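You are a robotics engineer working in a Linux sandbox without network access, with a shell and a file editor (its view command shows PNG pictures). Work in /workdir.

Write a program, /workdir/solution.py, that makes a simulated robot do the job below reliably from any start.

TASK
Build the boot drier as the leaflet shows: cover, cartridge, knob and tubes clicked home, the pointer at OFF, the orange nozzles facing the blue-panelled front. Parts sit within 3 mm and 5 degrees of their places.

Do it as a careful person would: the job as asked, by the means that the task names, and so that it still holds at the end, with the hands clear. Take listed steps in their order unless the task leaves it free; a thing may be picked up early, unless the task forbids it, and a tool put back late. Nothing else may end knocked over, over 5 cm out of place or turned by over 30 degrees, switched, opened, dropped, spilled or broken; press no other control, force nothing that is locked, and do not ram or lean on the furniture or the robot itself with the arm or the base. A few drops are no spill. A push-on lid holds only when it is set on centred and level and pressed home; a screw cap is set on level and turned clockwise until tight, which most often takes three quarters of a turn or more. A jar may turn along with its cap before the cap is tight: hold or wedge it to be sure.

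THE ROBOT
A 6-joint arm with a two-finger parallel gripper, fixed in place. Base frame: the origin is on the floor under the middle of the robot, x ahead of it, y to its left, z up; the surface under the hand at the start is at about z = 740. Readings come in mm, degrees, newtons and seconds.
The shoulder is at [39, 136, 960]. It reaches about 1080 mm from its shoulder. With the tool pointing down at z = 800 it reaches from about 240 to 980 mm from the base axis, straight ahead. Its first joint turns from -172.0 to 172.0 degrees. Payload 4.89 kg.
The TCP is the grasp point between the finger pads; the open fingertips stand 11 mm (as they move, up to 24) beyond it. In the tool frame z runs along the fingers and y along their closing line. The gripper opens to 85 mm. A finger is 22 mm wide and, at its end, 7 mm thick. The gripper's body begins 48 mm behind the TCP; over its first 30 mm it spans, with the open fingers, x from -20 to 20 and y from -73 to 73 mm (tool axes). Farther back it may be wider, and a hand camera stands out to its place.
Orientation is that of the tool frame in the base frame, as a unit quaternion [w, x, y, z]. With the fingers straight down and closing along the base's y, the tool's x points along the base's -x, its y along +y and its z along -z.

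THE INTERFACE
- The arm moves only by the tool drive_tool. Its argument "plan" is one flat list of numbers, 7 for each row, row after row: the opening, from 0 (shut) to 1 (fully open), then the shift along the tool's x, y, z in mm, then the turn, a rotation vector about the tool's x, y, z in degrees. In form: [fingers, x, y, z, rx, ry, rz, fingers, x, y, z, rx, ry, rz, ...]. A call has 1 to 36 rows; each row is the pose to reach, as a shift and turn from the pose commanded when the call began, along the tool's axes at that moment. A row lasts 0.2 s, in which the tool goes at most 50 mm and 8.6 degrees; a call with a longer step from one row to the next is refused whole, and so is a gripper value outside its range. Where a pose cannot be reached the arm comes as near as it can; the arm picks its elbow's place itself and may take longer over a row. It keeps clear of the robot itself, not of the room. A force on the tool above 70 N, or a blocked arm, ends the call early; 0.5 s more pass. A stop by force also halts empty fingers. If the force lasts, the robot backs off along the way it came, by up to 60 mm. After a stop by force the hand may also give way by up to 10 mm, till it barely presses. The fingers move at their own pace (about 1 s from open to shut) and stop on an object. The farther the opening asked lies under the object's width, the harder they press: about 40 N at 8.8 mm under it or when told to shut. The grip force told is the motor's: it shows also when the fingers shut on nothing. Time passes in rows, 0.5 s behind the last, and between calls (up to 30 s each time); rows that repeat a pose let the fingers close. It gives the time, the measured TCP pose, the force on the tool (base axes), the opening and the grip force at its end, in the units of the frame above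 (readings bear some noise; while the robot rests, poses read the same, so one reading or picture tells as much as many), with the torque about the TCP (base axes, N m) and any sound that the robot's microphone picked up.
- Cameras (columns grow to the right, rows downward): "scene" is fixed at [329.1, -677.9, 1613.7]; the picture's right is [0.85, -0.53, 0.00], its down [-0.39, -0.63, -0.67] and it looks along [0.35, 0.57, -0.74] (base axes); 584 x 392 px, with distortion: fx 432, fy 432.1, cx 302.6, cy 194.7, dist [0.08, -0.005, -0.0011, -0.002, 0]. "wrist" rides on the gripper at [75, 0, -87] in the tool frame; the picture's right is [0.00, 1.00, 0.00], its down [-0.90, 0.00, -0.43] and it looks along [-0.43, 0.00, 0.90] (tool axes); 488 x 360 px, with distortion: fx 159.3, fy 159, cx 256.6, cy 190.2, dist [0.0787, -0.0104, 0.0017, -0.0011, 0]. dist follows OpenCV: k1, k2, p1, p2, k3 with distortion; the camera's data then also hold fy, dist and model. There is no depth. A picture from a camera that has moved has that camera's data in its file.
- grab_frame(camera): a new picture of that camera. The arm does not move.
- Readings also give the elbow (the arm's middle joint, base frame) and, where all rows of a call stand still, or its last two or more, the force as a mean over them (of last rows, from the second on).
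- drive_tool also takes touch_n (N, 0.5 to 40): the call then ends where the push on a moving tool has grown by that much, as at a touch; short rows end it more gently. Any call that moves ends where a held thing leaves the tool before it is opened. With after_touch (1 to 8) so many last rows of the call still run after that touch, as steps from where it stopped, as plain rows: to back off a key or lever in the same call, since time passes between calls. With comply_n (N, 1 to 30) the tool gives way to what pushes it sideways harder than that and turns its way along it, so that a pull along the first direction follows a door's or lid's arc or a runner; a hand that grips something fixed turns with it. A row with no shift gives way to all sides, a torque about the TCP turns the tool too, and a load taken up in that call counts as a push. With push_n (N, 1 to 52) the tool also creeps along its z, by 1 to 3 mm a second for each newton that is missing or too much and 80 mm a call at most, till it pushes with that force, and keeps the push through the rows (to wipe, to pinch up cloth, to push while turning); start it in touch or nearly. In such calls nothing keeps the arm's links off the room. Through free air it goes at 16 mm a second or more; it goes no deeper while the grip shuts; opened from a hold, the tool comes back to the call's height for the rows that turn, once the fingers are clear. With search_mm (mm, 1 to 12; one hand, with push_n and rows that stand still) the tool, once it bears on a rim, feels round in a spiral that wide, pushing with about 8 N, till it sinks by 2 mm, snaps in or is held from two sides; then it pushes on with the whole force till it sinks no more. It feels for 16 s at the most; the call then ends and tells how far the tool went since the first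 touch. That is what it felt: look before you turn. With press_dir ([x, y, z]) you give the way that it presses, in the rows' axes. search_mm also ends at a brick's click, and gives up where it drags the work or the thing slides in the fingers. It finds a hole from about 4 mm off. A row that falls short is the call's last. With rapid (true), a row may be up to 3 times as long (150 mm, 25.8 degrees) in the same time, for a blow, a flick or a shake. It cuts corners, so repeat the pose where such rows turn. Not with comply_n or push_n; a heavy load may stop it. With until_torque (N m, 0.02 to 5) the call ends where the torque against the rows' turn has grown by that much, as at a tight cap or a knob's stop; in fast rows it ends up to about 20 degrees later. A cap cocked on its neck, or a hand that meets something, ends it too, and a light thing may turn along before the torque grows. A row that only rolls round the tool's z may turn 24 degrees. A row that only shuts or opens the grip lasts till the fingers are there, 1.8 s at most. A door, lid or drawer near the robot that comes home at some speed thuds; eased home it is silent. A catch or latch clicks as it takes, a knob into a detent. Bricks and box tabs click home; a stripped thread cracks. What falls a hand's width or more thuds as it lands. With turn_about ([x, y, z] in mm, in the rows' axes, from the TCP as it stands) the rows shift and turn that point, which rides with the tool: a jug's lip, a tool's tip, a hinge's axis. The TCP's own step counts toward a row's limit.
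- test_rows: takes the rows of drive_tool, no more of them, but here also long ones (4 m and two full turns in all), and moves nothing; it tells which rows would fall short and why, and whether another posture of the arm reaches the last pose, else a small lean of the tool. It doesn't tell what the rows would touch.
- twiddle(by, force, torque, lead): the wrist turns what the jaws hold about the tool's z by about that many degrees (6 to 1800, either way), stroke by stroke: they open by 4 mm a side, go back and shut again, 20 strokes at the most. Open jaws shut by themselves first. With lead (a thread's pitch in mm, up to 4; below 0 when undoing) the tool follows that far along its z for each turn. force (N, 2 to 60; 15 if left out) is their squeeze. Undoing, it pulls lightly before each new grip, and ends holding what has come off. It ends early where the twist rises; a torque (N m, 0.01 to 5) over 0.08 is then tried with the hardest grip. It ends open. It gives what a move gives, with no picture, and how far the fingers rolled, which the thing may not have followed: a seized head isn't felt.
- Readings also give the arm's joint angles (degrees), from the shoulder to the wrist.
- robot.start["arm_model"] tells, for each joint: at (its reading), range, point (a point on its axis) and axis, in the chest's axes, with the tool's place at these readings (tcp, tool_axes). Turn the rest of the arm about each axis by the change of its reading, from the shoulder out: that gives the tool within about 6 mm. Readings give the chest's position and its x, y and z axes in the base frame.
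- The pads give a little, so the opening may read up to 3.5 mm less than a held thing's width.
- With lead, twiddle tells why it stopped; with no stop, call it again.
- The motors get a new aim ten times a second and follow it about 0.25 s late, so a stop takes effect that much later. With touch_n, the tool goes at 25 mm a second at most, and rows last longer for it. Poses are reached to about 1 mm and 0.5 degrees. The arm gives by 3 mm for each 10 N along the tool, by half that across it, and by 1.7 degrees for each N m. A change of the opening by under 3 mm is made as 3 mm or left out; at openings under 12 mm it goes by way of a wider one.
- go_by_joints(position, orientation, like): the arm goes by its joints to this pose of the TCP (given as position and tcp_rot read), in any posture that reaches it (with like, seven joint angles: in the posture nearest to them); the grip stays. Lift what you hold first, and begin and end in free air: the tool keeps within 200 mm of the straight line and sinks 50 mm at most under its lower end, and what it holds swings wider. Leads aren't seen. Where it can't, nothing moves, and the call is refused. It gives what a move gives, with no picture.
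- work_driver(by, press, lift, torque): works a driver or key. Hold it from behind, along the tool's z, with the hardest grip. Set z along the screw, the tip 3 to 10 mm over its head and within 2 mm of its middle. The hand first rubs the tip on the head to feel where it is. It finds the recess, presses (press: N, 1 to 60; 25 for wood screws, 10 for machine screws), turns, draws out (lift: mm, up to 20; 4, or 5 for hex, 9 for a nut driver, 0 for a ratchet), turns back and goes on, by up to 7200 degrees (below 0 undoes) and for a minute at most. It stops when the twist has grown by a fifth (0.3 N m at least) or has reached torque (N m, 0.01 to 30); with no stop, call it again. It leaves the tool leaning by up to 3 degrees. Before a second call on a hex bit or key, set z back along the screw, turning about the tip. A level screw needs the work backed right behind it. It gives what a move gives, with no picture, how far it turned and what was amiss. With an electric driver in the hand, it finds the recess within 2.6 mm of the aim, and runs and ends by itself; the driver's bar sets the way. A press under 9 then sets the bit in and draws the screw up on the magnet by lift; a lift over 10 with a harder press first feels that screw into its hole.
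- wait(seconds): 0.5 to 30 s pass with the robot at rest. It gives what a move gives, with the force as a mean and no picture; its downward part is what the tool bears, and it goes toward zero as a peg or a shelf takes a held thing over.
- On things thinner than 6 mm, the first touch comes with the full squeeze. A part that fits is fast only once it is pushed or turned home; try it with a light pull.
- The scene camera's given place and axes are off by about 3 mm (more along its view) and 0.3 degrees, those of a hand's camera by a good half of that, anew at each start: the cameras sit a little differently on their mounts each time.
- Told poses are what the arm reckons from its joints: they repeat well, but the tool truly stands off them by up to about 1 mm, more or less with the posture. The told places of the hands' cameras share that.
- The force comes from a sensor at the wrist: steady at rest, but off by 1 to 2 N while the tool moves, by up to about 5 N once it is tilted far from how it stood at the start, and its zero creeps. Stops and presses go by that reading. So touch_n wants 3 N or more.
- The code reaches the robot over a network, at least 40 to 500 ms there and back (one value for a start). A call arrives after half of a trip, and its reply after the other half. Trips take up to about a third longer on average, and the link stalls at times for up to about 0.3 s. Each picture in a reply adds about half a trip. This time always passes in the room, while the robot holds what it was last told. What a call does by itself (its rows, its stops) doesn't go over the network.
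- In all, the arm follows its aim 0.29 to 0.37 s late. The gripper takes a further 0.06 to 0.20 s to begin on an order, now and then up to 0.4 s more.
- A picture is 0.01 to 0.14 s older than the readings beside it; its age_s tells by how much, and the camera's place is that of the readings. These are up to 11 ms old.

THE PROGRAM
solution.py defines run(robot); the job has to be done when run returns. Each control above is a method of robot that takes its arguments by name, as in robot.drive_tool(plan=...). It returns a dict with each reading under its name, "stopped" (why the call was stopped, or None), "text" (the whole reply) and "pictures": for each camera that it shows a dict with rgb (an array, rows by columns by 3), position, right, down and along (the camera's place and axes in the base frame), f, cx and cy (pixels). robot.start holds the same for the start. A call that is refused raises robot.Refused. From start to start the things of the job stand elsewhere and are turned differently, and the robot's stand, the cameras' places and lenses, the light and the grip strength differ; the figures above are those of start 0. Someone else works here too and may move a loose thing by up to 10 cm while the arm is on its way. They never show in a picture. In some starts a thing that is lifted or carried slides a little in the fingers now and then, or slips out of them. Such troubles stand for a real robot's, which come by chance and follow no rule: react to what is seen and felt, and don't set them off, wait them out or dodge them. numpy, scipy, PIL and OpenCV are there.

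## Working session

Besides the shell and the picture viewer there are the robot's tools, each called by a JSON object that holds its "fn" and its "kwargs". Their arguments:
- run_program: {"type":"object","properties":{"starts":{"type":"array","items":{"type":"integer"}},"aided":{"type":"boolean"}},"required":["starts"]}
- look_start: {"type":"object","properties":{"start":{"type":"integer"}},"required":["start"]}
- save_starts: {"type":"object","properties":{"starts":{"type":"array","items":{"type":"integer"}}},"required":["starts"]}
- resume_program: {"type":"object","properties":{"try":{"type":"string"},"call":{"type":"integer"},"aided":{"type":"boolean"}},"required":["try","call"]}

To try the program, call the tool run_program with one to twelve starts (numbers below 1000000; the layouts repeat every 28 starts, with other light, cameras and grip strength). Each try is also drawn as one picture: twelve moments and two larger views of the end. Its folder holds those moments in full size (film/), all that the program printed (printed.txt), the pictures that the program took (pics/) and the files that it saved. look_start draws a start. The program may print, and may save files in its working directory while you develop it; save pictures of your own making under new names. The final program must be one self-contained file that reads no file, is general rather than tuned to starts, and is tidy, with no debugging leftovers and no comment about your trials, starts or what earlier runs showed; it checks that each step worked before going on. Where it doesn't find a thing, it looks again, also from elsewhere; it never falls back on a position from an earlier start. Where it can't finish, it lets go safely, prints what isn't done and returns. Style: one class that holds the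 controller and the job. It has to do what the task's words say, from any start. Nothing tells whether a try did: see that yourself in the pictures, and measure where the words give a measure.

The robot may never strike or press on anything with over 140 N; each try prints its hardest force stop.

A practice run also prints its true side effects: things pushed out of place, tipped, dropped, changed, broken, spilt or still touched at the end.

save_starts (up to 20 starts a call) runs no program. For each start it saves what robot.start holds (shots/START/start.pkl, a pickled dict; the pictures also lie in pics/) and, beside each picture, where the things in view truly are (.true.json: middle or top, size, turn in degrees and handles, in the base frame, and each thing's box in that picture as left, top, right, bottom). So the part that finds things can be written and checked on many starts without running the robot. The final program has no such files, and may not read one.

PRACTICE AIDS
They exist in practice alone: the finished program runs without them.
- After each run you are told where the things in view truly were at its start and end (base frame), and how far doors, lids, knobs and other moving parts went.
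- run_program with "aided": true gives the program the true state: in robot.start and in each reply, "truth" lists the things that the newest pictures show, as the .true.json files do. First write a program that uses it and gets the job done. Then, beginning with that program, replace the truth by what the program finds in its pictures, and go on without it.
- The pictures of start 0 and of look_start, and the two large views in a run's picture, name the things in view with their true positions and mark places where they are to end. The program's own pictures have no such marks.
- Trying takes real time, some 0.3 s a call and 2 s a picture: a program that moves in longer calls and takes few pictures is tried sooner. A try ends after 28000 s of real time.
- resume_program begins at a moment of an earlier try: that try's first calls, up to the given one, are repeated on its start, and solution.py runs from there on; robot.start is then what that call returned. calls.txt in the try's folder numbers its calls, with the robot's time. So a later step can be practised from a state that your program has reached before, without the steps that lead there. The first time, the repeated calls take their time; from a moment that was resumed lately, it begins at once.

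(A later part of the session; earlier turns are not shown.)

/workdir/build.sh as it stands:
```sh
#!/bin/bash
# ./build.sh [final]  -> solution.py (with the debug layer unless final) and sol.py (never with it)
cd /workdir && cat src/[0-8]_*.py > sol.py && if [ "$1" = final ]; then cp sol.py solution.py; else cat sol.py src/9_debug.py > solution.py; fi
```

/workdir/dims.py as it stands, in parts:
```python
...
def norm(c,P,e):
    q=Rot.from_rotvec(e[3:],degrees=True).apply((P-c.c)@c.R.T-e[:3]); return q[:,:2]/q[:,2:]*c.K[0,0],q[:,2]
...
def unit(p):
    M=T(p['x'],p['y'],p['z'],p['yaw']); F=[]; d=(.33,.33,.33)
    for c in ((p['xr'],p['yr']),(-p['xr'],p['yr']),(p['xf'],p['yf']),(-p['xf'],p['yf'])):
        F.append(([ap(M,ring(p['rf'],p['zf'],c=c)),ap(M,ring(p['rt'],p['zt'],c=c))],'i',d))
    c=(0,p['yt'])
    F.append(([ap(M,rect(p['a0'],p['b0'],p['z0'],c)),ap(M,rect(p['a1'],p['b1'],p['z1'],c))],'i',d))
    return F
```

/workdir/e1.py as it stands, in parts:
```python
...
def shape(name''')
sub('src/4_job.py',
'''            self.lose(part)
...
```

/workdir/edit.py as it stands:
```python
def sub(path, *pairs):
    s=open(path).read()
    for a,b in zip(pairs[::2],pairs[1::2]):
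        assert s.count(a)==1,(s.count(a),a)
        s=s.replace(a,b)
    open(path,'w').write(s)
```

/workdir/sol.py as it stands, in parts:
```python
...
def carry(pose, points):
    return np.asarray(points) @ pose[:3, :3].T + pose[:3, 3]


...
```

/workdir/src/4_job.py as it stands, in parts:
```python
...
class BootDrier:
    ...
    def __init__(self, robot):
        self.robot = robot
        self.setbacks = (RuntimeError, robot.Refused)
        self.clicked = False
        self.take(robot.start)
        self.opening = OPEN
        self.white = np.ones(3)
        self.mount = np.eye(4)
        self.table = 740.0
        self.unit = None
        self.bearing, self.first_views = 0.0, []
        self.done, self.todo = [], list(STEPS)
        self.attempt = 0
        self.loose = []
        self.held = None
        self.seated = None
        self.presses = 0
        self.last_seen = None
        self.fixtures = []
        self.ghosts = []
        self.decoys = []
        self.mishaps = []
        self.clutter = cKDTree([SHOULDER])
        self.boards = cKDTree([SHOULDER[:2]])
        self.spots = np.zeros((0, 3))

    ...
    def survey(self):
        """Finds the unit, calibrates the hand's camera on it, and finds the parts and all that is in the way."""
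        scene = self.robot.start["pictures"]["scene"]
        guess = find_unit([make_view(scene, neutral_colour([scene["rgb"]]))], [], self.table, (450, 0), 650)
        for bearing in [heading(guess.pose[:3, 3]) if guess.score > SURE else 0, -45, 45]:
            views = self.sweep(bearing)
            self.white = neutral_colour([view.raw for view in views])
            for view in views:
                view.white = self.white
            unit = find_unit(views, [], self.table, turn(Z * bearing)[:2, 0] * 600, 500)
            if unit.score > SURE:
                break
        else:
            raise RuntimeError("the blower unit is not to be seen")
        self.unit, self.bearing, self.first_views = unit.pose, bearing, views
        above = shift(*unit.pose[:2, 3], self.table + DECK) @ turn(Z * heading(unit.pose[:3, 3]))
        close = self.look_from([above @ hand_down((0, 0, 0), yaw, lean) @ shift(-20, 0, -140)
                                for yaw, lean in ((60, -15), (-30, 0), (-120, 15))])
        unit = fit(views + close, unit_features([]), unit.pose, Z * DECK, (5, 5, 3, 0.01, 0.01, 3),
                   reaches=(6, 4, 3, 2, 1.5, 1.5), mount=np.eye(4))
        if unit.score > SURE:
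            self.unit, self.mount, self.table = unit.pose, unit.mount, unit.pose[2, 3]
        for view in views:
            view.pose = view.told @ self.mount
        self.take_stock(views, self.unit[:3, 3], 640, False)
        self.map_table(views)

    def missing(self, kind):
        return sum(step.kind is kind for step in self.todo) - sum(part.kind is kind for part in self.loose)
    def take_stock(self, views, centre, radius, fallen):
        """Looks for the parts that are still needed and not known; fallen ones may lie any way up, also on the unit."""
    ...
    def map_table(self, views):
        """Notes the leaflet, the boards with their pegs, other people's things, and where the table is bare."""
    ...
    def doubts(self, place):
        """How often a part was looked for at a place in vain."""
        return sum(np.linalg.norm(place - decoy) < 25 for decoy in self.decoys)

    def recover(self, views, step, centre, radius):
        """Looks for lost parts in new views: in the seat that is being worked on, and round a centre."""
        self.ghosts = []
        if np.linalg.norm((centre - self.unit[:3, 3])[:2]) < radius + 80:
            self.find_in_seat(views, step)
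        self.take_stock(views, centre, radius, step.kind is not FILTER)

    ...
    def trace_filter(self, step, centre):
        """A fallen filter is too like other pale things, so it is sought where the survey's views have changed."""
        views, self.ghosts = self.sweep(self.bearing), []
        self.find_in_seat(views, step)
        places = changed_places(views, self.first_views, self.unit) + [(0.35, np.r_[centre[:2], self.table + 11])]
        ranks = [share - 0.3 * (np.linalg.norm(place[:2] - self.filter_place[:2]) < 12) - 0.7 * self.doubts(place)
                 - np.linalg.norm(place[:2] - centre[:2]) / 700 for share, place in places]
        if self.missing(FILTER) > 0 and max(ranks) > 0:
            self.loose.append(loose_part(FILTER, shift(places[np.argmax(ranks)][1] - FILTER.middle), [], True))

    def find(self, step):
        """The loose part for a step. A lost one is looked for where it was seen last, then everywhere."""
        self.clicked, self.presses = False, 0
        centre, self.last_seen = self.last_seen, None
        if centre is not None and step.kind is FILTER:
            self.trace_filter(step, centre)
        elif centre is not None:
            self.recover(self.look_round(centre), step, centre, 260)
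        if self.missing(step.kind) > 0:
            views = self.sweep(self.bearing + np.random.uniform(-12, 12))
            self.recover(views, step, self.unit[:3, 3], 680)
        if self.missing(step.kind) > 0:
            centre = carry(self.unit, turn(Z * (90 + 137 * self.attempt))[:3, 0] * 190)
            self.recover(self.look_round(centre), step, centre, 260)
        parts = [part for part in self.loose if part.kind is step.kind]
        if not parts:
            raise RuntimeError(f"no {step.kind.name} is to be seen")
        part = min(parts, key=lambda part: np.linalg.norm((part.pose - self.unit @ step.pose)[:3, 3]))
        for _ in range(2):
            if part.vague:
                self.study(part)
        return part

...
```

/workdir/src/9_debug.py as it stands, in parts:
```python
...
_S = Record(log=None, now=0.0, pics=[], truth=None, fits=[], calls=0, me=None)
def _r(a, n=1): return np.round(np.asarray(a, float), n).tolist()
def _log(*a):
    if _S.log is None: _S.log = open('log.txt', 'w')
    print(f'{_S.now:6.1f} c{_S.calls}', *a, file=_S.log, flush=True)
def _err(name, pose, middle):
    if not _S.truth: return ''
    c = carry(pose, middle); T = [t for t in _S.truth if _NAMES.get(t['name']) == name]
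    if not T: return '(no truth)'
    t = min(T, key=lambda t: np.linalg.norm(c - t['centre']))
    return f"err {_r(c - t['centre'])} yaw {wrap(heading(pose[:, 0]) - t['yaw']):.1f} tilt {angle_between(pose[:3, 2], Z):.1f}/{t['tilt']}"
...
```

```bash
cd /workdir; sed -n 1,290p src/2_vision.py
```

```text
# ---------------------------------------------------------------- pictures

# Hues as (log red/green, log blue/green), with the table's top as neutral.
HUES = {"orange": (0.54, -0.83), "yellow": (0.10, -1.03), "blue": (-0.32, 0.47), "green": (-0.64, -0.43)}


def ramp(value, low, high):
    return np.clip((value - low) / (high - low), 0, 1)


def neutral_colour(images):
    """The colour of the table's top: the commonest bright and pale one."""
    pixels = np.vstack([image[:len(image) // 2].reshape(-1, 3) for image in images]) + 1e-3
    pale = pixels[np.ptp(pixels, axis=1) < 0.25 * pixels.max(1)]
    pale = pale[pale[:, 1] >= np.percentile(pale[:, 1], 40)]
    warmth = pale[:, 1] / pale[:, 2]
    return np.median(pale[warmth >= np.percentile(warmth, 35)], axis=0)


def make_view(picture, white, mount=np.eye(4), tool=None, opening=OPEN):
    """A picture without distortion, with its camera's pose and a mask of what the hand leaves free."""
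    u, _, vt = np.linalg.svd(np.array([picture["right"], picture["down"], picture["along"]], float).T)
    told = shift(picture["position"])
    told[:3, :3] = u @ vt
    given = np.array([[picture["f"], 0, picture["cx"]], [0, picture.get("fy", picture["f"]), picture["cy"]],
                      [0, 0, 1]], float)
    rows, columns = picture["rgb"].shape[:2]
    size = (int(columns * 1.15), int(rows * 1.15))
    lens = np.array([[1.25 * picture["f"], 0, 1.15 * picture["cx"]], [0, 1.25 * picture["f"], 1.15 * picture["cy"]],
                     [0, 0, 1]], float)
    mx, my = cv2.initUndistortRectifyMap(given, np.array(picture.get("dist", np.zeros(5)), float), None, lens,
                                         size, cv2.CV_32FC1)
    rgb = cv2.remap(picture["rgb"].astype(np.float32), mx, my, cv2.INTER_CUBIC, borderMode=cv2.BORDER_REPLICATE)
    free = ((mx > 1) & (my > 1) & (mx < columns - 2) & (my < rows - 2)).astype(np.uint8)
    view = Record(raw=np.maximum(rgb, 0) + 2, white=white, told=told, pose=told @ mount, lens=lens, maps={})
    if tool is not None:
        for piece in hand_outline(opening):
            corners = project(view, carry(tool, piece), 6.0)
            cv2.fillConvexPoly(free, cv2.convexHull(np.round(corners).astype(np.int32)), 0)
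    view.free = cv2.erode(free, np.ones((5, 5), np.uint8)).astype(np.float32)
    return view


def project(view, points, nearest=1.0):
    q = (np.asarray(points) - view.pose[:3, 3]) @ view.pose[:3, :3]
    return q[..., :2] / np.maximum(q[..., 2:], nearest) * view.lens[0, 0] + view.lens[:2, 2]


def sample(image, pixels):
    pixels = np.asarray(pixels, np.float32)
    table = pixels[None] if pixels.ndim == 2 else pixels
    values = cv2.remap(image, table[..., 0], table[..., 1], cv2.INTER_LINEAR)
    return values[0] if pixels.ndim == 2 else values


def picture_map(view, name):
    """The balanced picture ("rgb"), or how much each pixel looks like a named colour, from 0 to 1."""
    if name not in view.maps:
        if name == "rgb":
            value = view.raw / view.white
        else:
            r, g, b = cv2.split(np.log(cv2.GaussianBlur(picture_map(view, "rgb"), (0, 0), 0.8)))
            red, blue = r - g, b - g
            if name in HUES:
                hue = np.array(HUES[name]) / np.dot(HUES[name], HUES[name])
                along, across = red * hue[0] + blue * hue[1], red * hue[1] - blue * hue[0]
                least = 0.55 if name == "orange" else 0.35
                value = ramp(along, least, least + 0.2) * ramp(np.abs(across) / np.maximum(along, 0.1), 0.38, 0.22)
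            elif name == "dark":
                bluish = 0.2 * ramp(blue - red, 0.14, 0.26) - 0.45 * ramp(blue - red, 0.1, -0.02)
                value = ramp(g - bluish, -0.42, -0.67) * ramp(np.hypot(red + 0.07, blue - 0.1), 0.33, 0.2)
            elif name == "wood":
                value = ramp(red - blue, 0.12, 0.2) * ramp(red, 0.02, 0.06) * ramp(blue, -0.05, -0.1) * ramp(blue, -0.7, -0.5)
            elif name == "edge":
                slopes = sum(cv2.Sobel(image, -1, k, 1 - k) ** 2 for image in (r, g, b) for k in (0, 1))
                value = cv2.GaussianBlur(ramp(np.log(slopes + 1e-6), -5, 0), (0, 0), 1.5)
            elif name == "pale":
                value = ramp(g, -0.65, -0.4) * ramp(np.hypot(red, blue - 0.03), 0.22, 0.12)
            else:
                value = (ramp(cv2.GaussianBlur(blue, (0, 0), 1.2), 0.01, 0.03) * ramp(g, -0.5, -0.12)
                         * ramp(np.hypot(red, blue - 0.05), 0.14, 0.08))
        view.maps[name] = value.astype(np.float32)
    return view.maps[name]


def colour_share(views, colour, points):
    """The share of the points that show a colour, of those that the views take in."""
    free, like = (np.hstack([sample(image(view), project(view, points)) for view in views])
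                  for image in (lambda view: view.free, lambda view: picture_map(view, colour)))
    return free @ like / max(free.sum(), 1)


def level_to_picture(view, corner, step, z):
    """The homography from a grid on a level plane to a view's pixels."""
    grid = np.array([[step, 0, corner[0]], [0, step, corner[1]], [0, 0, z], [0, 0, 1]])
    return view.lens @ inverse(view.pose)[:3] @ grid


def votes(views, colour, corner, step, cells, z):
    """For each cell of a level grid, the share of the views that show this colour there."""
    total, count = np.zeros((2, cells, cells), np.float32)
    flags = cv2.INTER_LINEAR | cv2.WARP_INVERSE_MAP
    index = np.arange(cells, dtype=np.float32)
    for view in views:
        h = level_to_picture(view, corner, step, z)
        ahead = h[2, 0] * index + h[2, 1] * index[:, None] + h[2, 2] > 20
        free = cv2.warpPerspective(view.free, h, (cells, cells), flags=flags) * ahead
        total += free * cv2.warpPerspective(picture_map(view, colour), h, (cells, cells), flags=flags)
        count += free
    return total / np.maximum(count, min(2, len(views)) * 0.75)


def search(views, template, poses, centre, radius, step, count):
    """Slides a template of (colour, points, weight) over the table in each pose; gives its best places."""
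    margin = int(max(np.linalg.norm(points, axis=1).max() for _, points, _ in template) / step) + 2
    span = 2 * int(radius / step) + 1
    corner = np.asarray(centre[:2]) - (span // 2 + margin) * step
    planes = {}
    best, which = np.full((span, span), -9, np.float32), np.zeros((span, span), int)
    for k, pose in enumerate(poses):
        score = np.zeros((span, span), np.float32)
        for colour, points, weight in template:
            points = carry(pose, points)
            for (i, j), z in zip(np.round(points[:, :2] / step).astype(int) + margin, 6 * np.round(points[:, 2] / 6)):
                if (colour, z) not in planes:
                    planes[colour, z] = votes(views, colour, corner, step, span + 2 * margin, z)
                score += weight / len(points) * planes[colour, z][j:j + span, i:i + span]
        which[score > best] = k
        best = np.maximum(best, score)
    found = []
    for _ in range(count):
        j, i = np.unravel_index(best.argmax(), best.shape)
        found.append((best[j, i], shift(corner + (np.array([i, j]) + margin) * step, 0) @ poses[which[j, i]]))
        cv2.circle(best, (int(i), int(j)), int(28 / step), -9, -1)
    return found


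# ---------------------------------------------------------------- fitting shapes to pictures

def contour(view, feature, pose):
    """Points along a feature's edge (in its own frame) and the edge's outward normals in the picture."""
    eye = carry(inverse(pose), view.pose[:3, 3])
    nothing = np.zeros((0, 3)), np.zeros((0, 2))
    if feature.facing is not None and angle_between(eye - feature.hulls[0].mean(0), feature.facing) > 72:
        return nothing
    polygons = []
    for hull in feature.hulls:
        world = carry(pose, hull)
        if ((world - view.pose[:3, 3]) @ view.pose[:3, 2]).min() < 20:
            return nothing
        pixels = project(view, world)
        order = cv2.convexHull(pixels.astype(np.float32), returnPoints=False)[:, 0]
        sides = np.roll(pixels[order], -1, 0) - pixels[order]
        lengths = np.linalg.norm(sides, axis=1) + 1e-9
        polygons.append((hull[order], pixels[order], sides, lengths, sides[:, ::-1] * [1, -1] / lengths[:, None]))
    points, normals = [], []
    for k, (corners, pixels, sides, lengths, outward) in enumerate(polygons):
        ends = np.r_[0, np.cumsum(lengths)]
        along = np.arange(0.5, ends[-1], max(2.5, ends[-1] / 120))
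        i = np.searchsorted(ends, along, "right") - 1
        part = ((along - ends[i]) / lengths[i])[:, None]
        here = pixels[i] + part * sides[i]
        spots = corners[i] + part * (np.roll(corners, -1, 0)[i] - corners[i])
        keep = spots[:, 2] > feature.sunk
        for m, (_, others, _, _, beyond) in enumerate(polygons):
            if m != k:
                outside = (here @ beyond.T - (others * beyond).sum(1)).max(1)
                keep &= outside < -0.7 if feature.window else outside > (0.05 if m < k else -0.05)
        points.append(spots[keep])
        normals.append(outward[i][keep])
    return np.vstack(points), np.vstack(normals)


def hidden(view, points, solids):
    """Which points lie behind the solids, seen from the view."""
    rays = view.pose[:3, 3] - points
    rays /= np.linalg.norm(rays, axis=1)[:, None]
    middle = points.mean(0) + np.arange(0, 260, 20)[:, None] * rays.mean(0)
    spread = np.linalg.norm(points - points.mean(0), axis=1).max() + 15
    near = [s for s in solids if distance_to([s], middle).min() < spread]
    return distance_to(near, points[:, None] + rays[:, None] * np.arange(8, 260, 12)[:, None]).min(1) < -1


def find_edges(view, feature, pose, reach, blockers):
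    """Looks across a feature's expected edge, up to reach steps each way, for the edge in the picture.

    A step is a pixel or, close to the camera, as many pixels as cover 0.7 mm.
    """
    points, normals = contour(view, feature, pose)
    if len(points):
        pixels = project(view, carry(pose, points))
        depth = (carry(pose, points) - view.pose[:3, 3]) @ view.pose[:3, 2]
        normals = normals * np.maximum(0.7 * view.lens[0, 0] / depth, 1)[:, None]
        keep = np.minimum(sample(view.free, pixels + normals), sample(view.free, pixels - normals)) > 0.99
        if keep.any():
            keep &= ~hidden(view, carry(pose, points), blockers)
        points, normals, pixels = points[keep], normals[keep], pixels[keep]
    if len(points) < 4:
        return None
    offsets = np.arange(-reach - 2.5, reach + 2.6, 0.5)
    lines = pixels[:, None] + normals[:, None] * offsets[:, None]
    sideways = (normals[:, ::-1] * [1, -1])[:, None]
    colours = sum(sample(picture_map(view, "rgb"), lines + k * sideways) for k in (-1.2, 0, 1.2)) / 3
    blur = max(0.9 * (reach - 2), 0.01)
    colours = ndimage.gaussian_filter1d(colours, blur, axis=1, mode="nearest")
    slope = (colours[:, 6:-2] - colours[:, 2:-6]) * (0.5 + 0.15 * blur)
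    strength = slope.mean(2) * feature.sign if feature.sign else np.sqrt((slope ** 2).mean(2))
    merit = strength * np.exp(-0.5 * (offsets[4:-4] / (reach + 0.5)) ** 2) * (sample(view.free, lines)[:, 4:-4] > 0.99)
    inside = outside = np.ones(len(points))
    if feature.colour == "white":
        inside = sample(picture_map(view, "pale"), lines)[:, :5].max(1)
    elif feature.colour:
        like = sample(picture_map(view, feature.colour), lines)
        inside, outside = like[:, :5].max(1), 1 - like[:, -5]
        merit = merit * (0.1 + like[:, :-8]) * (1.25 - like[:, 8:])
    peaks = (strength[:, 1:-1] >= strength[:, :-2]) & (strength[:, 1:-1] > strength[:, 2:])
    rows, k = np.arange(len(points)), (merit[:, 1:-1] * peaks).argmax(1) + 1
    before, top, after = strength[rows, k - 1], strength[rows, k], strength[rows, k + 1]
    offset = offsets[4:-4][k] + 0.25 * np.clip((before - after) / np.minimum(before - 2 * top + after, -1e-9), -1, 1)
    weight = ramp(top, 0.008, 0.03) * peaks[rows, k - 1] * (merit[rows, k] > 0)
    return Record(view=view, feature=feature, points=points, across=normals / (normals ** 2).sum(1)[:, None],
                  offset=offset, weight=weight, inside=inside, outside=outside, found=pixels + normals * offset[:, None])


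def fit(views, features, pose, pivot, slack, axes=np.eye(4), reaches=(6, 4, 3, 2, 1.5), blockers=(), mount=None):
    """Moves a pose until its features lie on the pictures' edges.

    slack tells how freely it may shift along and turn about the given axes. Blur makes outlines and
    patches look a little larger or smaller than they are, so that is fitted too; with mount, so is the
    camera's pose on the hand. The score runs from 0 (nothing fits) to 1.
    """
    about = shift(carry(pose, pivot) - axes[:3, 3]) @ axes
    local = inverse(about) @ pose
    slack = np.r_[slack, [2, 2, 3, 0.25, 0.25, 0.25] if mount is not None else [], 0.35, 0.35]
    x = np.zeros(len(slack))

    def state(values):
        if mount is not None:
            for view in views:
                view.pose = view.told @ shift(values[6:9]) @ turn(values[9:12])
        return about @ shift(values[:3]) @ turn(values[3:6]) @ local

    def swell(values, window):
        return np.where(window, values[-2], values[-1] - 0.35)

    def misses(values):
        now = state(values)
        return np.hstack([((project(e.view, carry(now, e.points)) - e.found) * e.across).sum(1)
                          + swell(values, e.feature.window) for e in edges])

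    for reach in (*reaches, None):
        now = state(x)
        edges = [find_edges(v, f, now, reach or 2.0, blockers) for v in views for f in features]
        edges = [e for e in edges if e]
        if not edges:
            return Record(pose=pose, score=0.0, marks=0.0, count=0, mount=mount)
        weight = np.hstack([e.weight for e in edges])
        if reach is None:
            break
        miss = misses(x)
        slopes = np.array([(misses(x + d) - miss) / 0.01 for d in 0.01 * np.eye(len(x))]).T
        change = np.zeros(len(x))
        for _ in range(4):
            w = 0.3 * weight / (1 + ((miss + slopes @ change) / (0.3 * reach)) ** 2) / (0.15 + 0.2 * reach) ** 2
            change = -np.linalg.solve(slopes.T @ (slopes * w[:, None]) + np.diag(slack ** -2.0),
                                      slopes.T @ (w * miss) + x / slack ** 2)
        x = x + change
    offset, inside, outside = (np.hstack([getattr(e, name) for e in edges]) for name in ("offset", "inside", "outside"))
    marked = np.hstack([[e.feature.window] * len(e.weight) for e in edges])
    support = weight * np.exp(-0.5 * ((offset - np.clip(swell(x, marked), -1, 0.6)) / 0.8) ** 2)
    return Record(pose=now, count=len(weight), marks=support[marked].mean() - 0.4 if marked.any() else 0.0,
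                  score=support.mean() * np.sqrt(inside.mean() * outside.mean()) * ramp(len(weight), 5, 25),
                  mount=shift(x[6:9]) @ turn(x[9:12]) if mount is not None else None)


def point_knob(views, pose):
    """The knob's pose, turned so that its pointer lies on the brightest spoke of its top."""
    angles = np.arange(0, 360, 3)
    spokes = np.array([carry(pose @ turn(Z * a), [(0, r, 21) for r in (6, 9, 12, 15)]) for a in angles])
    brightness = np.zeros(len(angles))
    for view in views:
        pixels = project(view, spokes)
        seen = sample(view.free, pixels) * sample(picture_map(view, "rgb"), pixels).mean(2)
        brightness += np.median(seen, axis=1) / np.linalg.norm(view.pose[:3, 3] - pose[:3, 3]) ** 2
    return pose @ turn(Z * angles[brightness.argmax()])


def face_pleats(views, pose):
    """The filter's pose, turned over if close views show its pleats below or its plain side above."""
```

```bash
cd /workdir; sed -n 290,560p src/2_vision.py; cat src/9_debug.py
```

```text
    """The filter's pose, turned over if close views show its pleats below or its plain side above."""
    xs, ripples = np.arange(-28, 28, 0.5), []
    waves = np.hanning(len(xs)) * np.exp(2j * np.pi * xs / np.arange(4.2, 5.1, 0.1)[:, None]) * 4 / len(xs)
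    for face in (pose, pose @ FILTER.flip):
        points = carry(face, [[(x, y, FILTER.height) for x in xs] for y in range(-13, 14, 2)])
        for view in views:
            pixels = project(view, points)
            if (angle_between(view.pose[:3, 3] - points[0, 0], face[:3, 2]) < 68 and sample(view.free, pixels).mean() > 0.9
                    and np.linalg.norm(pixels[0, -1] - pixels[0, 0]) > 42):
                profile = np.log(sample(picture_map(view, "rgb"), pixels).mean(2)).mean(0)
                ripples.append((np.abs(waves @ (profile - ndimage.gaussian_filter1d(profile, 6))).max(), face))
    if not ripples:
        return pose
    ripple, face = max(ripples, key=lambda r: r[0])
    return face if ripple > 0.004 else face @ FILTER.flip


def fit_part(views, kind, pose, pivot, slack, **options):
    if kind.name == "knob":
        pose = point_knob(views, fit(views, kind.features[:1], pose, pivot, slack, **options).pose)
        options["reaches"] = (3, 2, 1.5)
    seen = fit(views, kind.features, pose, pivot, slack, **options)
    if kind.name == "filter":  # the empty tray has the same outline, but is dark inside
        seen.score *= ramp(colour_share(views, "dark", carry(seen.pose, kind.core)), 0.5, 0.2)
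    return seen


def levelled(kind, pose):
    """The nearest pose in which the part could rest on a level floor."""
    spins = [turn(Z * a) for a in ALL_ROUND] if kind is KNOB else kind.symmetries
    up = max((pose[:3, :3] @ (rest @ spin)[2, :3] for rest in kind.rests for spin in spins), key=lambda u: u[2])
    axis = np.cross(up, Z)
    middle = carry(pose, kind.middle)
    return shift(middle) @ turn(axis / (np.linalg.norm(axis) + 1e-9) * angle_between(up, Z)) @ shift(-middle) @ pose


def foot(kind, pose):
    return carry(pose, kind.points)[:, 2].min()


def worth(kind, seen, table):
    """How much speaks for a fit: its edges, above all those of its marks, and that it is not sunk into the table."""
    return seen.score + 0.4 * seen.marks - 0.03 * max(table - 2 - foot(kind, seen.pose), 0)


def refit_part(views, kind, pose, floors, blockers, freedom=4.0):
    """The best fit near a pose: resting on one of the floors or, where that clearly fits better, tilted or end for end."""
    fits = []
    for doubt, flip in ((0.0, np.eye(4)), (0.03, kind.flip)):
        tilted = fit_part(views, kind, pose @ flip, kind.middle, (freedom,) * 3 + (2 * freedom,) * 3, blockers=blockers)
        fits.append((tilted, doubt + 0.07))
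        level = levelled(kind, pose @ flip)
        for floor in floors:
            if abs(floor - foot(kind, level)) < 12:
                fits.append((fit_part(views, kind, shift(0, 0, floor - foot(kind, level)) @ level, kind.middle,
                                      (freedom, freedom, 0.1, 0.05, 0.05, 2 * freedom), blockers=blockers), doubt))
    for seen, doubt in fits:
        seen.worth = worth(kind, seen, floors[0]) - doubt
    return max((seen for seen, _ in fits), key=lambda seen: seen.worth)


def filter_outlines(views, floors, centre):
    """Poses near a centre in which the filter's upper face is rimmed by edges in the pictures."""
    rim = np.vstack([np.linspace(a, (-a[1], a[0], 1), 9) for a in ((1, 1, 1), (-1, 1, 1), (-1, -1, 1), (1, -1, 1))])
    floor = floors[2] if centre[2] > floors[2] else floors[:2].mean()
    found = []
    for rest in FILTER.rests[1:]:
        half = np.abs(rest[:3, :3] @ FILTER.solids[0].half)
        poses = [shift(0, 0, floor + half[2]) @ turn(Z * yaw) for yaw in range(0, 180, 5)]
        template = [("edge", rim * half, 1.0), ("edge", rim * (half + (6, 6, 0)), -0.5)]
        found += [pose @ rest @ shift(-FILTER.middle) for _, pose in search(views, template, poses, centre, 50, 2.0, 3)]
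    return found


def tumbled_fit(views, kind, pose, floors, blockers):
    """The best fit of a part whose middle is about that of a pose, however it may be turned."""
    starts = [pose] + (filter_outlines(views, floors, carry(pose, kind.middle)) if kind is FILTER else [])
    slack, fits = (8, 8, 8, 16, 16, 16), []
    for k, twist in enumerate(Rotation.random(60 + 10 * len(starts)).as_rotvec(degrees=True)):
        guess = shift(carry(starts[k % len(starts)], kind.middle)) @ turn(twist) @ shift(-kind.middle)
        rough = fit(views, kind.features[:1], guess, kind.middle, slack, reaches=(16, 16, 12, 10, 8, 6), blockers=blockers)
        fits.append(fit_part(views, kind, rough.pose, kind.middle, slack, reaches=(6, 4, 3, 2), blockers=blockers))
    starts += [seen.pose for seen in sorted(fits, key=lambda seen: -worth(kind, seen, floors[0]))[:6]]
    return max((refit_part(views, kind, start, floors, blockers) for start in starts),
               key=lambda seen: seen.worth - np.mean(distance_to(blockers, carry(seen.pose, kind.core)) < 0))


def resting(kind, rest, yaw, floor):
    """The pose of a part that rests on a floor with its middle over the origin."""
    pose = turn(Z * yaw) @ rest @ shift(-kind.middle)
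    return shift(0, 0, floor - foot(kind, pose)) @ pose


def rest_yaws(kind, rest):
    upright = abs(rest[2, 2]) > 0.99
    if upright and (len(kind.symmetries) > 2 or kind is KNOB):
        return [0]
    return range(0, 180 if len(kind.symmetries) == 2 else 360, 12)


def part_template(kind, rest):
    """Where a resting part shows its colour and where not; only its upper face tells a white part from the table."""
    core, shell = kind.core - kind.middle, kind.shell - kind.middle
    if kind.colour == "white":
        up = rest[2, :3]
        top = ((kind.points - kind.middle) @ up).max()
        core, shell = (points + np.outer(top - points @ up, up) for points in (core, shell))
        shell = shell[distance_to(kind.solids, shell + kind.middle) > 6]
    return [(kind.colour, core, 1.0), (kind.colour, shell, -0.7)]


def resting_poses(views, kind, rests, floor, centre, radius, count):
    """Where a part that rests on a floor in one of these ways would match the colours, each with its score."""
    found = []
    for rest in rests:
        poses = [resting(kind, rest, yaw, floor) @ shift(kind.middle) for yaw in rest_yaws(kind, rest)]
        found += [(score * (1.0 if rest is kind.rests[0] else 0.92), pose @ shift(-kind.middle))
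                  for score, pose in search(views, part_template(kind, rest), poses, centre, radius, 4.0, count)]
    return found


def tumbled_poses(views, kind, table, centre, radius, blockers, count):
    """Where a part at any tilt would fill a blob of its colour, each with its score."""
    step, rng = 4.0, np.random.default_rng(0)
    cells = 2 * int(radius / step) + 30
    corner = np.r_[centre[:2] - step * cells / 2, table + 2]
    volume = np.stack([votes(views, kind.colour, corner[:2], step, cells, corner[2] + step * k).T for k in range(42)], 2)
    blobs = ndimage.uniform_filter(volume, 5) - 0.8 * ndimage.uniform_filter(volume, 15)
    peaks = np.argwhere((blobs == ndimage.maximum_filter(blobs, 11)) & (blobs > 0.1))
    peaks = corner + step * peaks[np.argsort(-blobs[tuple(peaks.T)])]
    points = np.vstack([kind.core, kind.shell]) - kind.middle
    weights = np.r_[np.full(len(kind.core), 1 / len(kind.core)), np.full(len(kind.shell), -0.7 / len(kind.shell))]
    found = []
    for peak in peaks[distance_to(blockers, peaks) > 8][:count]:
        turns = Rotation.random(2000, rng)
        places = peak - turns.apply(points[rng.integers(len(kind.core), size=len(turns))])
        for spread in (1.0, 0.6, 0.4, 0.25, 0.15, 0.0):
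            world = places[:, None] + points @ turns.as_matrix().transpose(0, 2, 1)
            scores = ndimage.map_coordinates(volume, ((world - corner) / step).T, order=1).T @ weights
            best = np.repeat(np.argsort(-scores)[:20], 25)
            turns = Rotation.from_rotvec(rng.normal(0, 0.25 * spread, (len(best), 3))) * turns[best]
            places = places[best] + rng.normal(0, 7 * spread, (len(best), 3))
        found.append((scores.max(), shift(places[0]) @ turn(turns[0].as_rotvec(degrees=True)) @ shift(-kind.middle)))
    return found


def fitted_parts(views, kind, guesses, floors, blockers):
    """The guesses fitted to the pictures, but for those that lie inside other things; the best first."""
    found = []
    for score, pose in guesses:
        if score > 0.15 and np.median(distance_to(blockers, carry(pose, kind.core))) > 0:
            seen = refit_part(views, kind, pose, floors, blockers, 8.0)
            seen.merit = seen.score * score
            if np.median(distance_to(blockers, carry(seen.pose, kind.core))) > 0:
                found.append(seen)
    return sorted(found, key=lambda f: -f.merit)


def changed_places(views, earlier, unit):
    """Places on the table or the unit's deck where the views differ from earlier ones, each with by how much."""
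    table, step, cells = unit[2, 3], 5.0, 280
    for view, first in zip(views, earlier):
        h = level_to_picture(first, (0, 0), 1, table) @ inverse(level_to_picture(view, (0, 0), 1, table))
        old = cv2.warpPerspective(first.raw, h, view.free.shape[::-1], flags=cv2.INTER_LINEAR | cv2.WARP_INVERSE_MAP)
        change = np.log((cv2.GaussianBlur(view.raw, (0, 0), 1.5) + 25) / (cv2.GaussianBlur(old, (0, 0), 1.5) + 25))
        change = np.abs(change - np.median(change[view.free > 0], axis=0)).max(2)
        view.maps["changed"] = ramp(cv2.morphologyEx(cv2.medianBlur(change, 5), cv2.MORPH_OPEN, np.ones((7, 7))), 0.01, 0.05)
    corner = unit[:2, 3] - step * cells / 2
    grid = np.dstack([*np.meshgrid(*(corner + step * np.arange(cells)[:, None]).T), np.full((cells, cells), table + 11)])
    on_deck = distance_to(placed(UNIT_SOLIDS[:1], unit), grid) < 0
    grid[on_deck, 2] += DECK
    low, high = (votes(views, "changed", corner, step, cells, table + z) for z in (11, 11 + DECK))
    share = cv2.GaussianBlur(np.where(on_deck, high, low), (0, 0), 4)
    peaks = (share == ndimage.maximum_filter(share, 15)) & (share > 0.2)
    return list(zip(share[peaks], grid[peaks]))


def unit_template(done):
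    """What the unit looks like once these steps are done."""
    deck = np.array([(x, y, DECK) for x in (-140, -70, 0, 70, 140) for y in (-84, 0, 84) if (x, y) != (0, 84)])
    template = [("pale", deck, 1.5)]
    template += [(s.kind.colour, carry(s.pose, s.kind.core[:10]), 0.4) for s in done if s.kind is not FILTER]
    taken = [tuple(s.pose[:2, 3]) for s in done]
    for place in (TRAY, *REAR_SOCKETS, *FRONT_SOCKETS):
        if place not in taken:
            spots = oblong(44, 12, 72, *place) if place == TRAY else oblong(9, 9, 74, *place)
            template.append(("dark", spots, 0.4))
    return template


def seated_features(step, pose=np.eye(4)):
    """The edges that a part shows in its seat, carried to a pose."""
    sunk = pose[2, 3] + (step.depth + 3 if step.kind in (CARTRIDGE, LONG_TUBE, SHORT_TUBE) else -1)
    return [Record(**{**vars(f), "hulls": [carry(pose, hull) for hull in f.hulls], "sunk": sunk})
            for f in step.kind.features[:1 if step.kind is COVER else None]]


def unit_features(done, begun=()):
    """The unit's deck, its open sockets and the parts that are fixed on it, as features in its frame."""
    topmost = {tuple(s.pose[:2, 3]): s for s in (*done, *begun)}
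    features = [DECK_EDGE] + [feature for place, feature in OPENINGS.items() if place not in topmost]
    for step in done:
        if step.kind is not FILTER and step is topmost[tuple(step.pose[:2, 3])]:
            features += seated_features(step, step.pose)[:1 if step.kind in (KNOB, NOZZLE) else None]
        elif step.kind in (LONG_TUBE, SHORT_TUBE):
            features += seated_features(step, step.pose)[:1]
    return features


def find_unit(views, done, table, centre, radius, blockers=()):
    poses = [shift(0, 0, table) @ turn(Z * yaw) for yaw in range(0, 360, 5)]
    fits = [fit(views, unit_features(done), pose, Z * DECK, (9, 9, 0.01, 0.01, 0.01, 5), reaches=(8, 6, 4, 3, 2),
                blockers=blockers) for _, pose in search(views, unit_template(done), poses, centre, radius, 5.0, 3)]
    return max(fits, key=lambda f: f.score)


def surface_points(views, table):
    """Points on whatever stands on the table, found where neighbouring views match in pattern."""
    def blur(image):
        return cv2.blur(image, (7, 7))

    greys = [np.log(picture_map(v, "rgb")).mean(2).astype(np.float32) for v in views]
    eyes = np.array([v.pose[:3, 3] for v in views])
    rows, columns = greys[0].shape
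    levels = table + np.arange(-18, 300, 6)
    clouds = []
    for view, grey, eye in zip(views, greys, eyes):
        mean = blur(grey)
        contrast = np.sqrt(np.maximum(blur(grey * grey) - mean ** 2, 1e-6))
        partners = np.argsort(np.linalg.norm(eyes - eye, axis=1))[1:5]
        best, height = np.zeros((2, rows, columns), np.float32)
        for z in levels:
            to_level = inverse(level_to_picture(view, (0, 0), 1, z))
            first, second = np.zeros((2, rows, columns), np.float32)
            for k in partners:
                h = level_to_picture(views[k], (0, 0), 1, z) @ to_level
                other, free = (cv2.warpPerspective(image, h, (columns, rows), flags=cv2.INTER_LINEAR | cv2.WARP_INVERSE_MAP)
                               for image in (greys[k], views[k].free))
                level = blur(other)
                match = free * (blur(grey * other) - mean * level) / (
                    contrast * np.sqrt(np.maximum(blur(other * other) - level ** 2, 1e-4)))
                first, second = np.maximum(first, match), np.maximum(second, np.minimum(first, match))
            height[second > best] = z
            best = np.maximum(best, second)
        v, u = np.nonzero((best > 0.8) & (contrast > 0.04) & (view.free > 0) & (height > table + 16))
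        rays = np.c_[u, v, np.ones(len(u))] @ (view.pose[:3, :3] @ inverse(view.lens)).T
        clouds.append(eye + rays * ((height[v, u] - eye[2]) / np.minimum(rays[:, 2], -0.05))[:, None])
    trees = [cKDTree(cloud) for cloud in clouds]
    points = np.vstack(clouds)
    points = points[np.unique(np.round(points / 6), axis=0, return_index=True)[1]]
    seen = sum(tree.query(points, 3, distance_upper_bound=7)[0][:, 2] < 7 for tree in trees)
    return points[seen >= 3]


def find_leaflet(points, table):
    """The slab of a leaflet (420 x 297, leaning back by 30 degrees) that runs through most of the points."""
    best = np.zeros((0, 3))
    for yaw in range(0, 360, 2):
        frame = shift(0, 0, table) @ turn(Z * yaw) @ turn(Y * 30)
        local = carry(inverse(frame), points)
        counts, ends = np.histogram(local[:, 0], np.arange(-1500, 1500, 5))
        local = local[np.abs(local[:, 0] - ends[np.convolve(counts, [1, 1], "valid").argmax() + 1]) < 6]
        if len(local) > len(best):
            best, pose = local, frame
    if len(best) < 250:
        return []
    best = best[np.abs(best[:, 1] - np.median(best[:, 1])) < 300]
    left, right = np.percentile(best[:, 1], (0.5, 99.5))
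    base = np.median(best[:, 0]) * np.tan(np.radians(30))
    return placed([block(30, max(840 - (right - left), 424), base, base + 305, np.median(best[:, 0]) + 13,
                         (left + right) / 2)], pose)


# ================================================================ DEBUG (not in the final build)
import pickle as _pickle, time as _time, traceback as _tb
_NAMES = {'blower unit': 'unit', 'orange boot nozzle': 'nozzle', 'yellow glove cap': 'cap', 'air filter': 'filter', 'long tube': 'long tube', 'short tube': 'short tube', 'blue filter cover': 'cover', 'green scent cartridge': 'cartridge', 'timer knob': 'knob'}
DROPS, DROP_P = 1, {None: 0.0, 'filter': 1.0}
UNTIL = 1
RESUME = None
SEED = 2
_S = Record(log=None, now=0.0, pics=[], truth=None, fits=[], calls=0, me=None)
def _r(a, n=1): return np.round(np.asarray(a, float), n).tolist()
def _log(*a):
    if _S.log is None: _S.log = open('log.txt', 'w')
    print(f'{_S.now:6.1f} c{_S.calls}', *a, file=_S.log, flush=True)
def _err(name, pose, middle):
    if not _S.truth: return ''
    c = carry(pose, middle); T = [t for t in _S.truth if _NAMES.get(t['name']) == name]
    if not T: return '(no truth)'
    t = min(T, key=lambda t: np.linalg.norm(c - t['centre']))
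    return f"err {_r(c - t['centre'])} yaw {wrap(heading(pose[:, 0]) - t['yaw']):.1f} tilt {angle_between(pose[:3, 2], Z):.1f}/{t['tilt']}"
_print = print
def print(*a, **k):
    if k: _print(*a, **k)
    elif str(a[0])[:8] in ('Not done', 'The boot', 'Stopping', 'Could no', 'Tracebac'): _print(*a); _log(*a)
_fit0, _fit_part0 = fit, fit_part
def fit(*a, **k):
    f = _fit0(*a, **k); _S.fits.append(round(f.score, 2)); return f
def fit_part(*a, **k):
    n = len(_S.fits); f = _fit_part0(*a, **k); del _S.fits[n:]; _S.fits.append(round(f.score, 2)); return f
class _Debug(BootDrier):
    def take(s, reply):
        _S.now = reply['time']; _S.calls += reply is not s.robot.start
        if reply.get('truth'): _S.truth = reply['truth']
        if reply.get('heard'): _log('   heard', reply['heard'])
        if reply.get('stopped') and 'as much as was asked' not in reply['stopped']: _log('   stopped', reply['stopped'][:90])
        return super().take(reply)
    def look(s):
        v = super().look(); v.index = len(_S.pics) + 1
        _S.pics.append(dict(tool=s.tool, width=s.width, white=s.white, mount=s.mount, unit=s.unit, done=len(s.done), seated=bool(s.seated), truth=_S.truth, time=_S.now,
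                            held=s.held and (s.held.kind.name, s.held.in_hand), loose=[(p.kind.name, p.pose) for p in s.loose], fixtures=s.fixtures))
        return v
    def survey(s):
        if RESUME:
            import base64; D = _pickle.loads(base64.b64decode(RESUME)); K = {st.kind.name: st.kind for st in STEPS}
            s.done, s.todo = STEPS[:D['done']], STEPS[D.pop('done'):]
            s.loose = [loose_part(K[n], p, [], f) for n, p, f in D.pop('loose')]; vars(s).update(D); return
        super().survey()
        _log('survey mount', _r(s.mount[:3, 3]), _r(rotation_of(s.mount), 2), 'table', _r(s.table), 'unit', _r(s.unit[:2, 3]), round(heading(s.unit[:, 0])), 'fixtures', len(s.fixtures), 'spots', len(s.spots))
    def take_stock(s, views, *a):
        old = list(s.loose); super().take_stock(views, *a)
        _log(f'stock p{len(_S.pics)}', [(p.kind.name, _r(carry(p.pose, p.kind.middle), 0), round(angle_between(p.pose[:3, 2], Z)), _err(p.kind.name, p.pose, p.kind.middle) if old else '') for p in s.loose if not any(p is o for o in old)])
    def choose_grip(s, part, step):
        t = _time.process_time(); plan = super().choose_grip(part, step)
        if not plan: return None
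        g, w, target = plan; T = part.pose @ g
        _log(f'plan {part.kind.name} tcp {_r(g[:3, 3])} w{w} lean {angle_between(T[:3, 2], -Z):.0f} effort {s.effort(T[None], w, part)[0]:.0f} joints {_r(np.degrees(joints_for(T)[0]), 0)}', 'direct' if target is step else 'STOPOVER', f'{_time.process_time() - t:.1f}s')
        return g, w, target
    def inspect(s, part, view):
        _S.fits.clear(); old = carry(part.pose, part.kind.middle)
        try: super().inspect(part, view)
        finally: _log(f'  inspect p{view.index}', part.kind.name, _r(_S.fits, 2), 'moved', _r(carry(part.pose, part.kind.middle) - old), _err(part.kind.name, part.pose, part.kind.middle))
    def study(s, part):
        _S.fits.clear(); old = carry(part.pose, part.kind.middle)
        try: super().study(part)
        finally: _log(f'  study p{len(_S.pics)}', part.kind.name, 'best', max(_S.fits or [0]), 'moved', _r(carry(part.pose, part.kind.middle) - old), _err(part.kind.name, part.pose, part.kind.middle))
    def drag_clear(s, part):
        _log('  DRAG from', _r(carry(part.pose, part.kind.middle), 0)); super().drag_clear(part); _log('  DRAG end', _r(s.tool[:3, 3], 0))
    def set_fingers(s, o):
        super().set_fingers(o)
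        if o == 0: _log('  closed', s.width)
    def give_up_target(s):
        _log('  GIVE UP'); super().give_up_target()
    def track_held(s, view):
        _S.fits.clear(); p = s.held; old = p.in_hand; super().track_held(view); d = p.in_hand @ inverse(old)
        _log(f'  held p{view.index}', _r([_S.fits[0], max(_S.fits[1:3]), max(_S.fits[3:6]), max(_S.fits[6:])], 2), 'w', s.width, 'change', _r(d[:3, 3]), _r(rotation_of(d)), _err(p.kind.name, s.tool @ p.in_hand, p.kind.middle))
    def track_unit(s, view):
        _S.fits.clear(); old = s.unit
        try: super().track_unit(view)
        finally: _log(f'  unit p{view.index}', _r(_S.fits[:1], 2), 'moved', _r((s.unit - old)[:3, 3]), _r(wrap(heading(s.unit[:, 0]) - heading(old[:, 0])), 2), _err('unit', s.unit, Z * 43))
    def _off(s):
        if not s.held: return f'z {s.tool[2, 3]:.1f}'
        o = s.misfit(s.tool @ s.held.in_hand, s.held.target); return f'aside {o.aside:.1f} above {o.above:.1f} tilt {o.tilt:.1f} twist {o.twist:.1f} lean {angle_between(s.tool[:3, 2], -Z):.0f}'
    def lower(s, d):
        a = s._off(); super().lower(d); _log('  lower', a, '->', s._off(), _r(s.force))
    def push(s, f, **k):
        super().push(f, **k); _log('  push', f, list(k), s._off(), _r(s.force), 'w', s.width)
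    def check_seat(s, step):
        _S.fits.clear(); part = s.seated
        try: super().check_seat(step)
        finally:
            o = s.misfit(part.pose, step)
            _log(f'  seat p{len(_S.pics)}', _r(_S.fits[1:], 2), ' '.join(f'{k} {v:.1f}' for k, v in vars(o).items()), 'CLICKED' if s.clicked else '', _err(part.kind.name, part.pose, part.kind.middle))
    def review(s):
        _S.fits.clear(); super().review(); _log('REVIEW', _r(_S.fits, 2), [t.kind.name for t in s.todo])
    def carry_out(s, step):
        _log('STEP', len(s.done), step.kind.name, s.attempt)
        if len(s.done) >= UNTIL or UNTIL < 12 and s.attempt > 7: raise KeyboardInterrupt
        try: return super().carry_out(step)
        except Exception as e:
            _log('TROUBLE', e); raise
class _Robot:
    def __init__(s, r): s.r = r
    def __getattr__(s, k): return getattr(s.r, k)
    def drive_tool(s, plan, **k):
        me = _S.me
        if not me.held or me.seated: _S.fuse = None
        elif _S.fuse is None:
            _S.fuse = int(_S.rng.integers(8, 28)) if _S.drops < DROPS and _S.rng.random() < DROP_P.get(me.held.kind.name, DROP_P[None]) else -1
        if _S.fuse is not None and _S.fuse >= 0 and not k:
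            P = np.array(plan).reshape(-1, 7)
            if _S.fuse < len(P):
                P = P[:_S.fuse + 3]; P[_S.fuse:, 0] = min(1, (me.held.width + 10) / OPEN); _S.fuse = -1; _S.drops += 1
                s.r.drive_tool(plan=P.ravel().tolist()); _S.calls += 1
                o = dict(s.r.drive_tool(plan=[0.] * 14)); o['stopped'] = 'the held thing left the tool'
                _log('INJECTED drop', me.held.kind.name, _r(o['position'], 0)); return o
            _S.fuse -= len(P)
        return s.r.drive_tool(plan=plan, **k)
    def grab_frame(s, **k):
        o = s.r.grab_frame(**k); _S.calls += 1
        if o.get('truth'): _S.truth = o['truth']
        return o
def run(robot):
    me = _S.me = _Debug(_Robot(robot)); _S.fuse = None; _S.drops = 0
    _S.rng = np.random.default_rng(0 if RESUME else SEED + int(robot.start['pictures']['scene']['rgb'].astype(np.int64).sum()))
    try: me.run()
    except KeyboardInterrupt: pass
    except Exception: _log(_tb.format_exc()); _print(_tb.format_exc()[-600:])
    _log('END', len(me.done))
    _pickle.dump(_S.pics, open('pics.pkl', 'wb'))
```

```bash
cd /workdir
python - <<'E'
from edit import sub
sub('src/4_job.py',
"        self.bearing, self.first_views = 0.0, []\n",
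"        self.bearing, self.first_views, self.first_places = 0.0, [], []\n",
"""        self.take_stock(views, self.unit[:3, 3], 640, False)
        self.map_table(views)
""",
"""        self.take_stock(views, self.unit[:3, 3], 640, False)
        self.first_places = [carry(part.pose, part.kind.middle) for part in self.loose]
        self.map_table(views)
""",
"""        ranks = [share - 0.3 * (np.linalg.norm(place[:2] - self.filter_place[:2]) < 12) - 0.7 * self.doubts(place)
                 - np.linalg.norm(place[:2] - centre[:2]) / 700 for share, place in places]
""",
"""        ranks = [share - 0.7 * self.doubts(place) - np.linalg.norm(place[:2] - centre[:2]) / 700
                 - 0.3 * any(np.linalg.norm(place[:2] - first[:2]) < 12 for first in self.first_places)
                 for share, place in places]
""",
"self.recover(views, step, self.unit[:3, 3], 680)", "self.recover(views, step, self.unit[:3, 3], 640)")
sub('src/9_debug.py',
"    def drag_clear(s, part):",
"""    def trace_filter(s, step, centre):
        old = list(s.loose); super().trace_filter(step, centre)
        _log(f'trace p{len(_S.pics)} from', _r(centre, 0), [(_r(carry(p.pose, p.kind.middle), 0), _err(p.kind.name, p.pose, p.kind.middle)) for p in s.loose if not any(p is o for o in old)])
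    def drag_clear(s, part):""")
E
./build.sh; python -c "import solution"; cat lg.sh tr.sh
```

```text
#!/bin/bash
# lg.sh run from to [pattern]  (times)
awk -v a=${2:-0} -v b=${3:-99999} '$1+0>=a && $1+0<=b' runs/$1/log.txt | grep -E "${4:-.}" | sed 's/^ *//; s/, /,/g; s/   */ /g; s/stopped stopped/stopped/; s/; the commanded.*//; s/ (stopped in row \([0-9]*\): the force on the tool changed.*/ touch row \1/' | cut -c1-${W:-190}
#!/bin/bash
# tr.sh RUNPREFIX : counts of troubles per start
grep -E "TROUBLE|INJECTED|Traceback" runs/$1_*/log.txt | sed 's/runs.[0-9]*_start//; s/.log.txt:/ /; s/ (stopped in row.*//; s/INJECTED drop \([a-z ]*\) \[.*/x INJ \1/' | awk '{r=$1; $1="";$2="";$3="";$4=""; sub(/^ */,""); if(!((r,$0) in c)) o[r]=o[r] "|" $0; c[r,$0]++} END{for(r in o){n=split(o[r],a,"|"); s=""; for(i=2;i<=n;i++) s=s c[r,a[i]] "x " a[i] "; "; print r": "s}}' | sort -n | sed 's/the //g'
```

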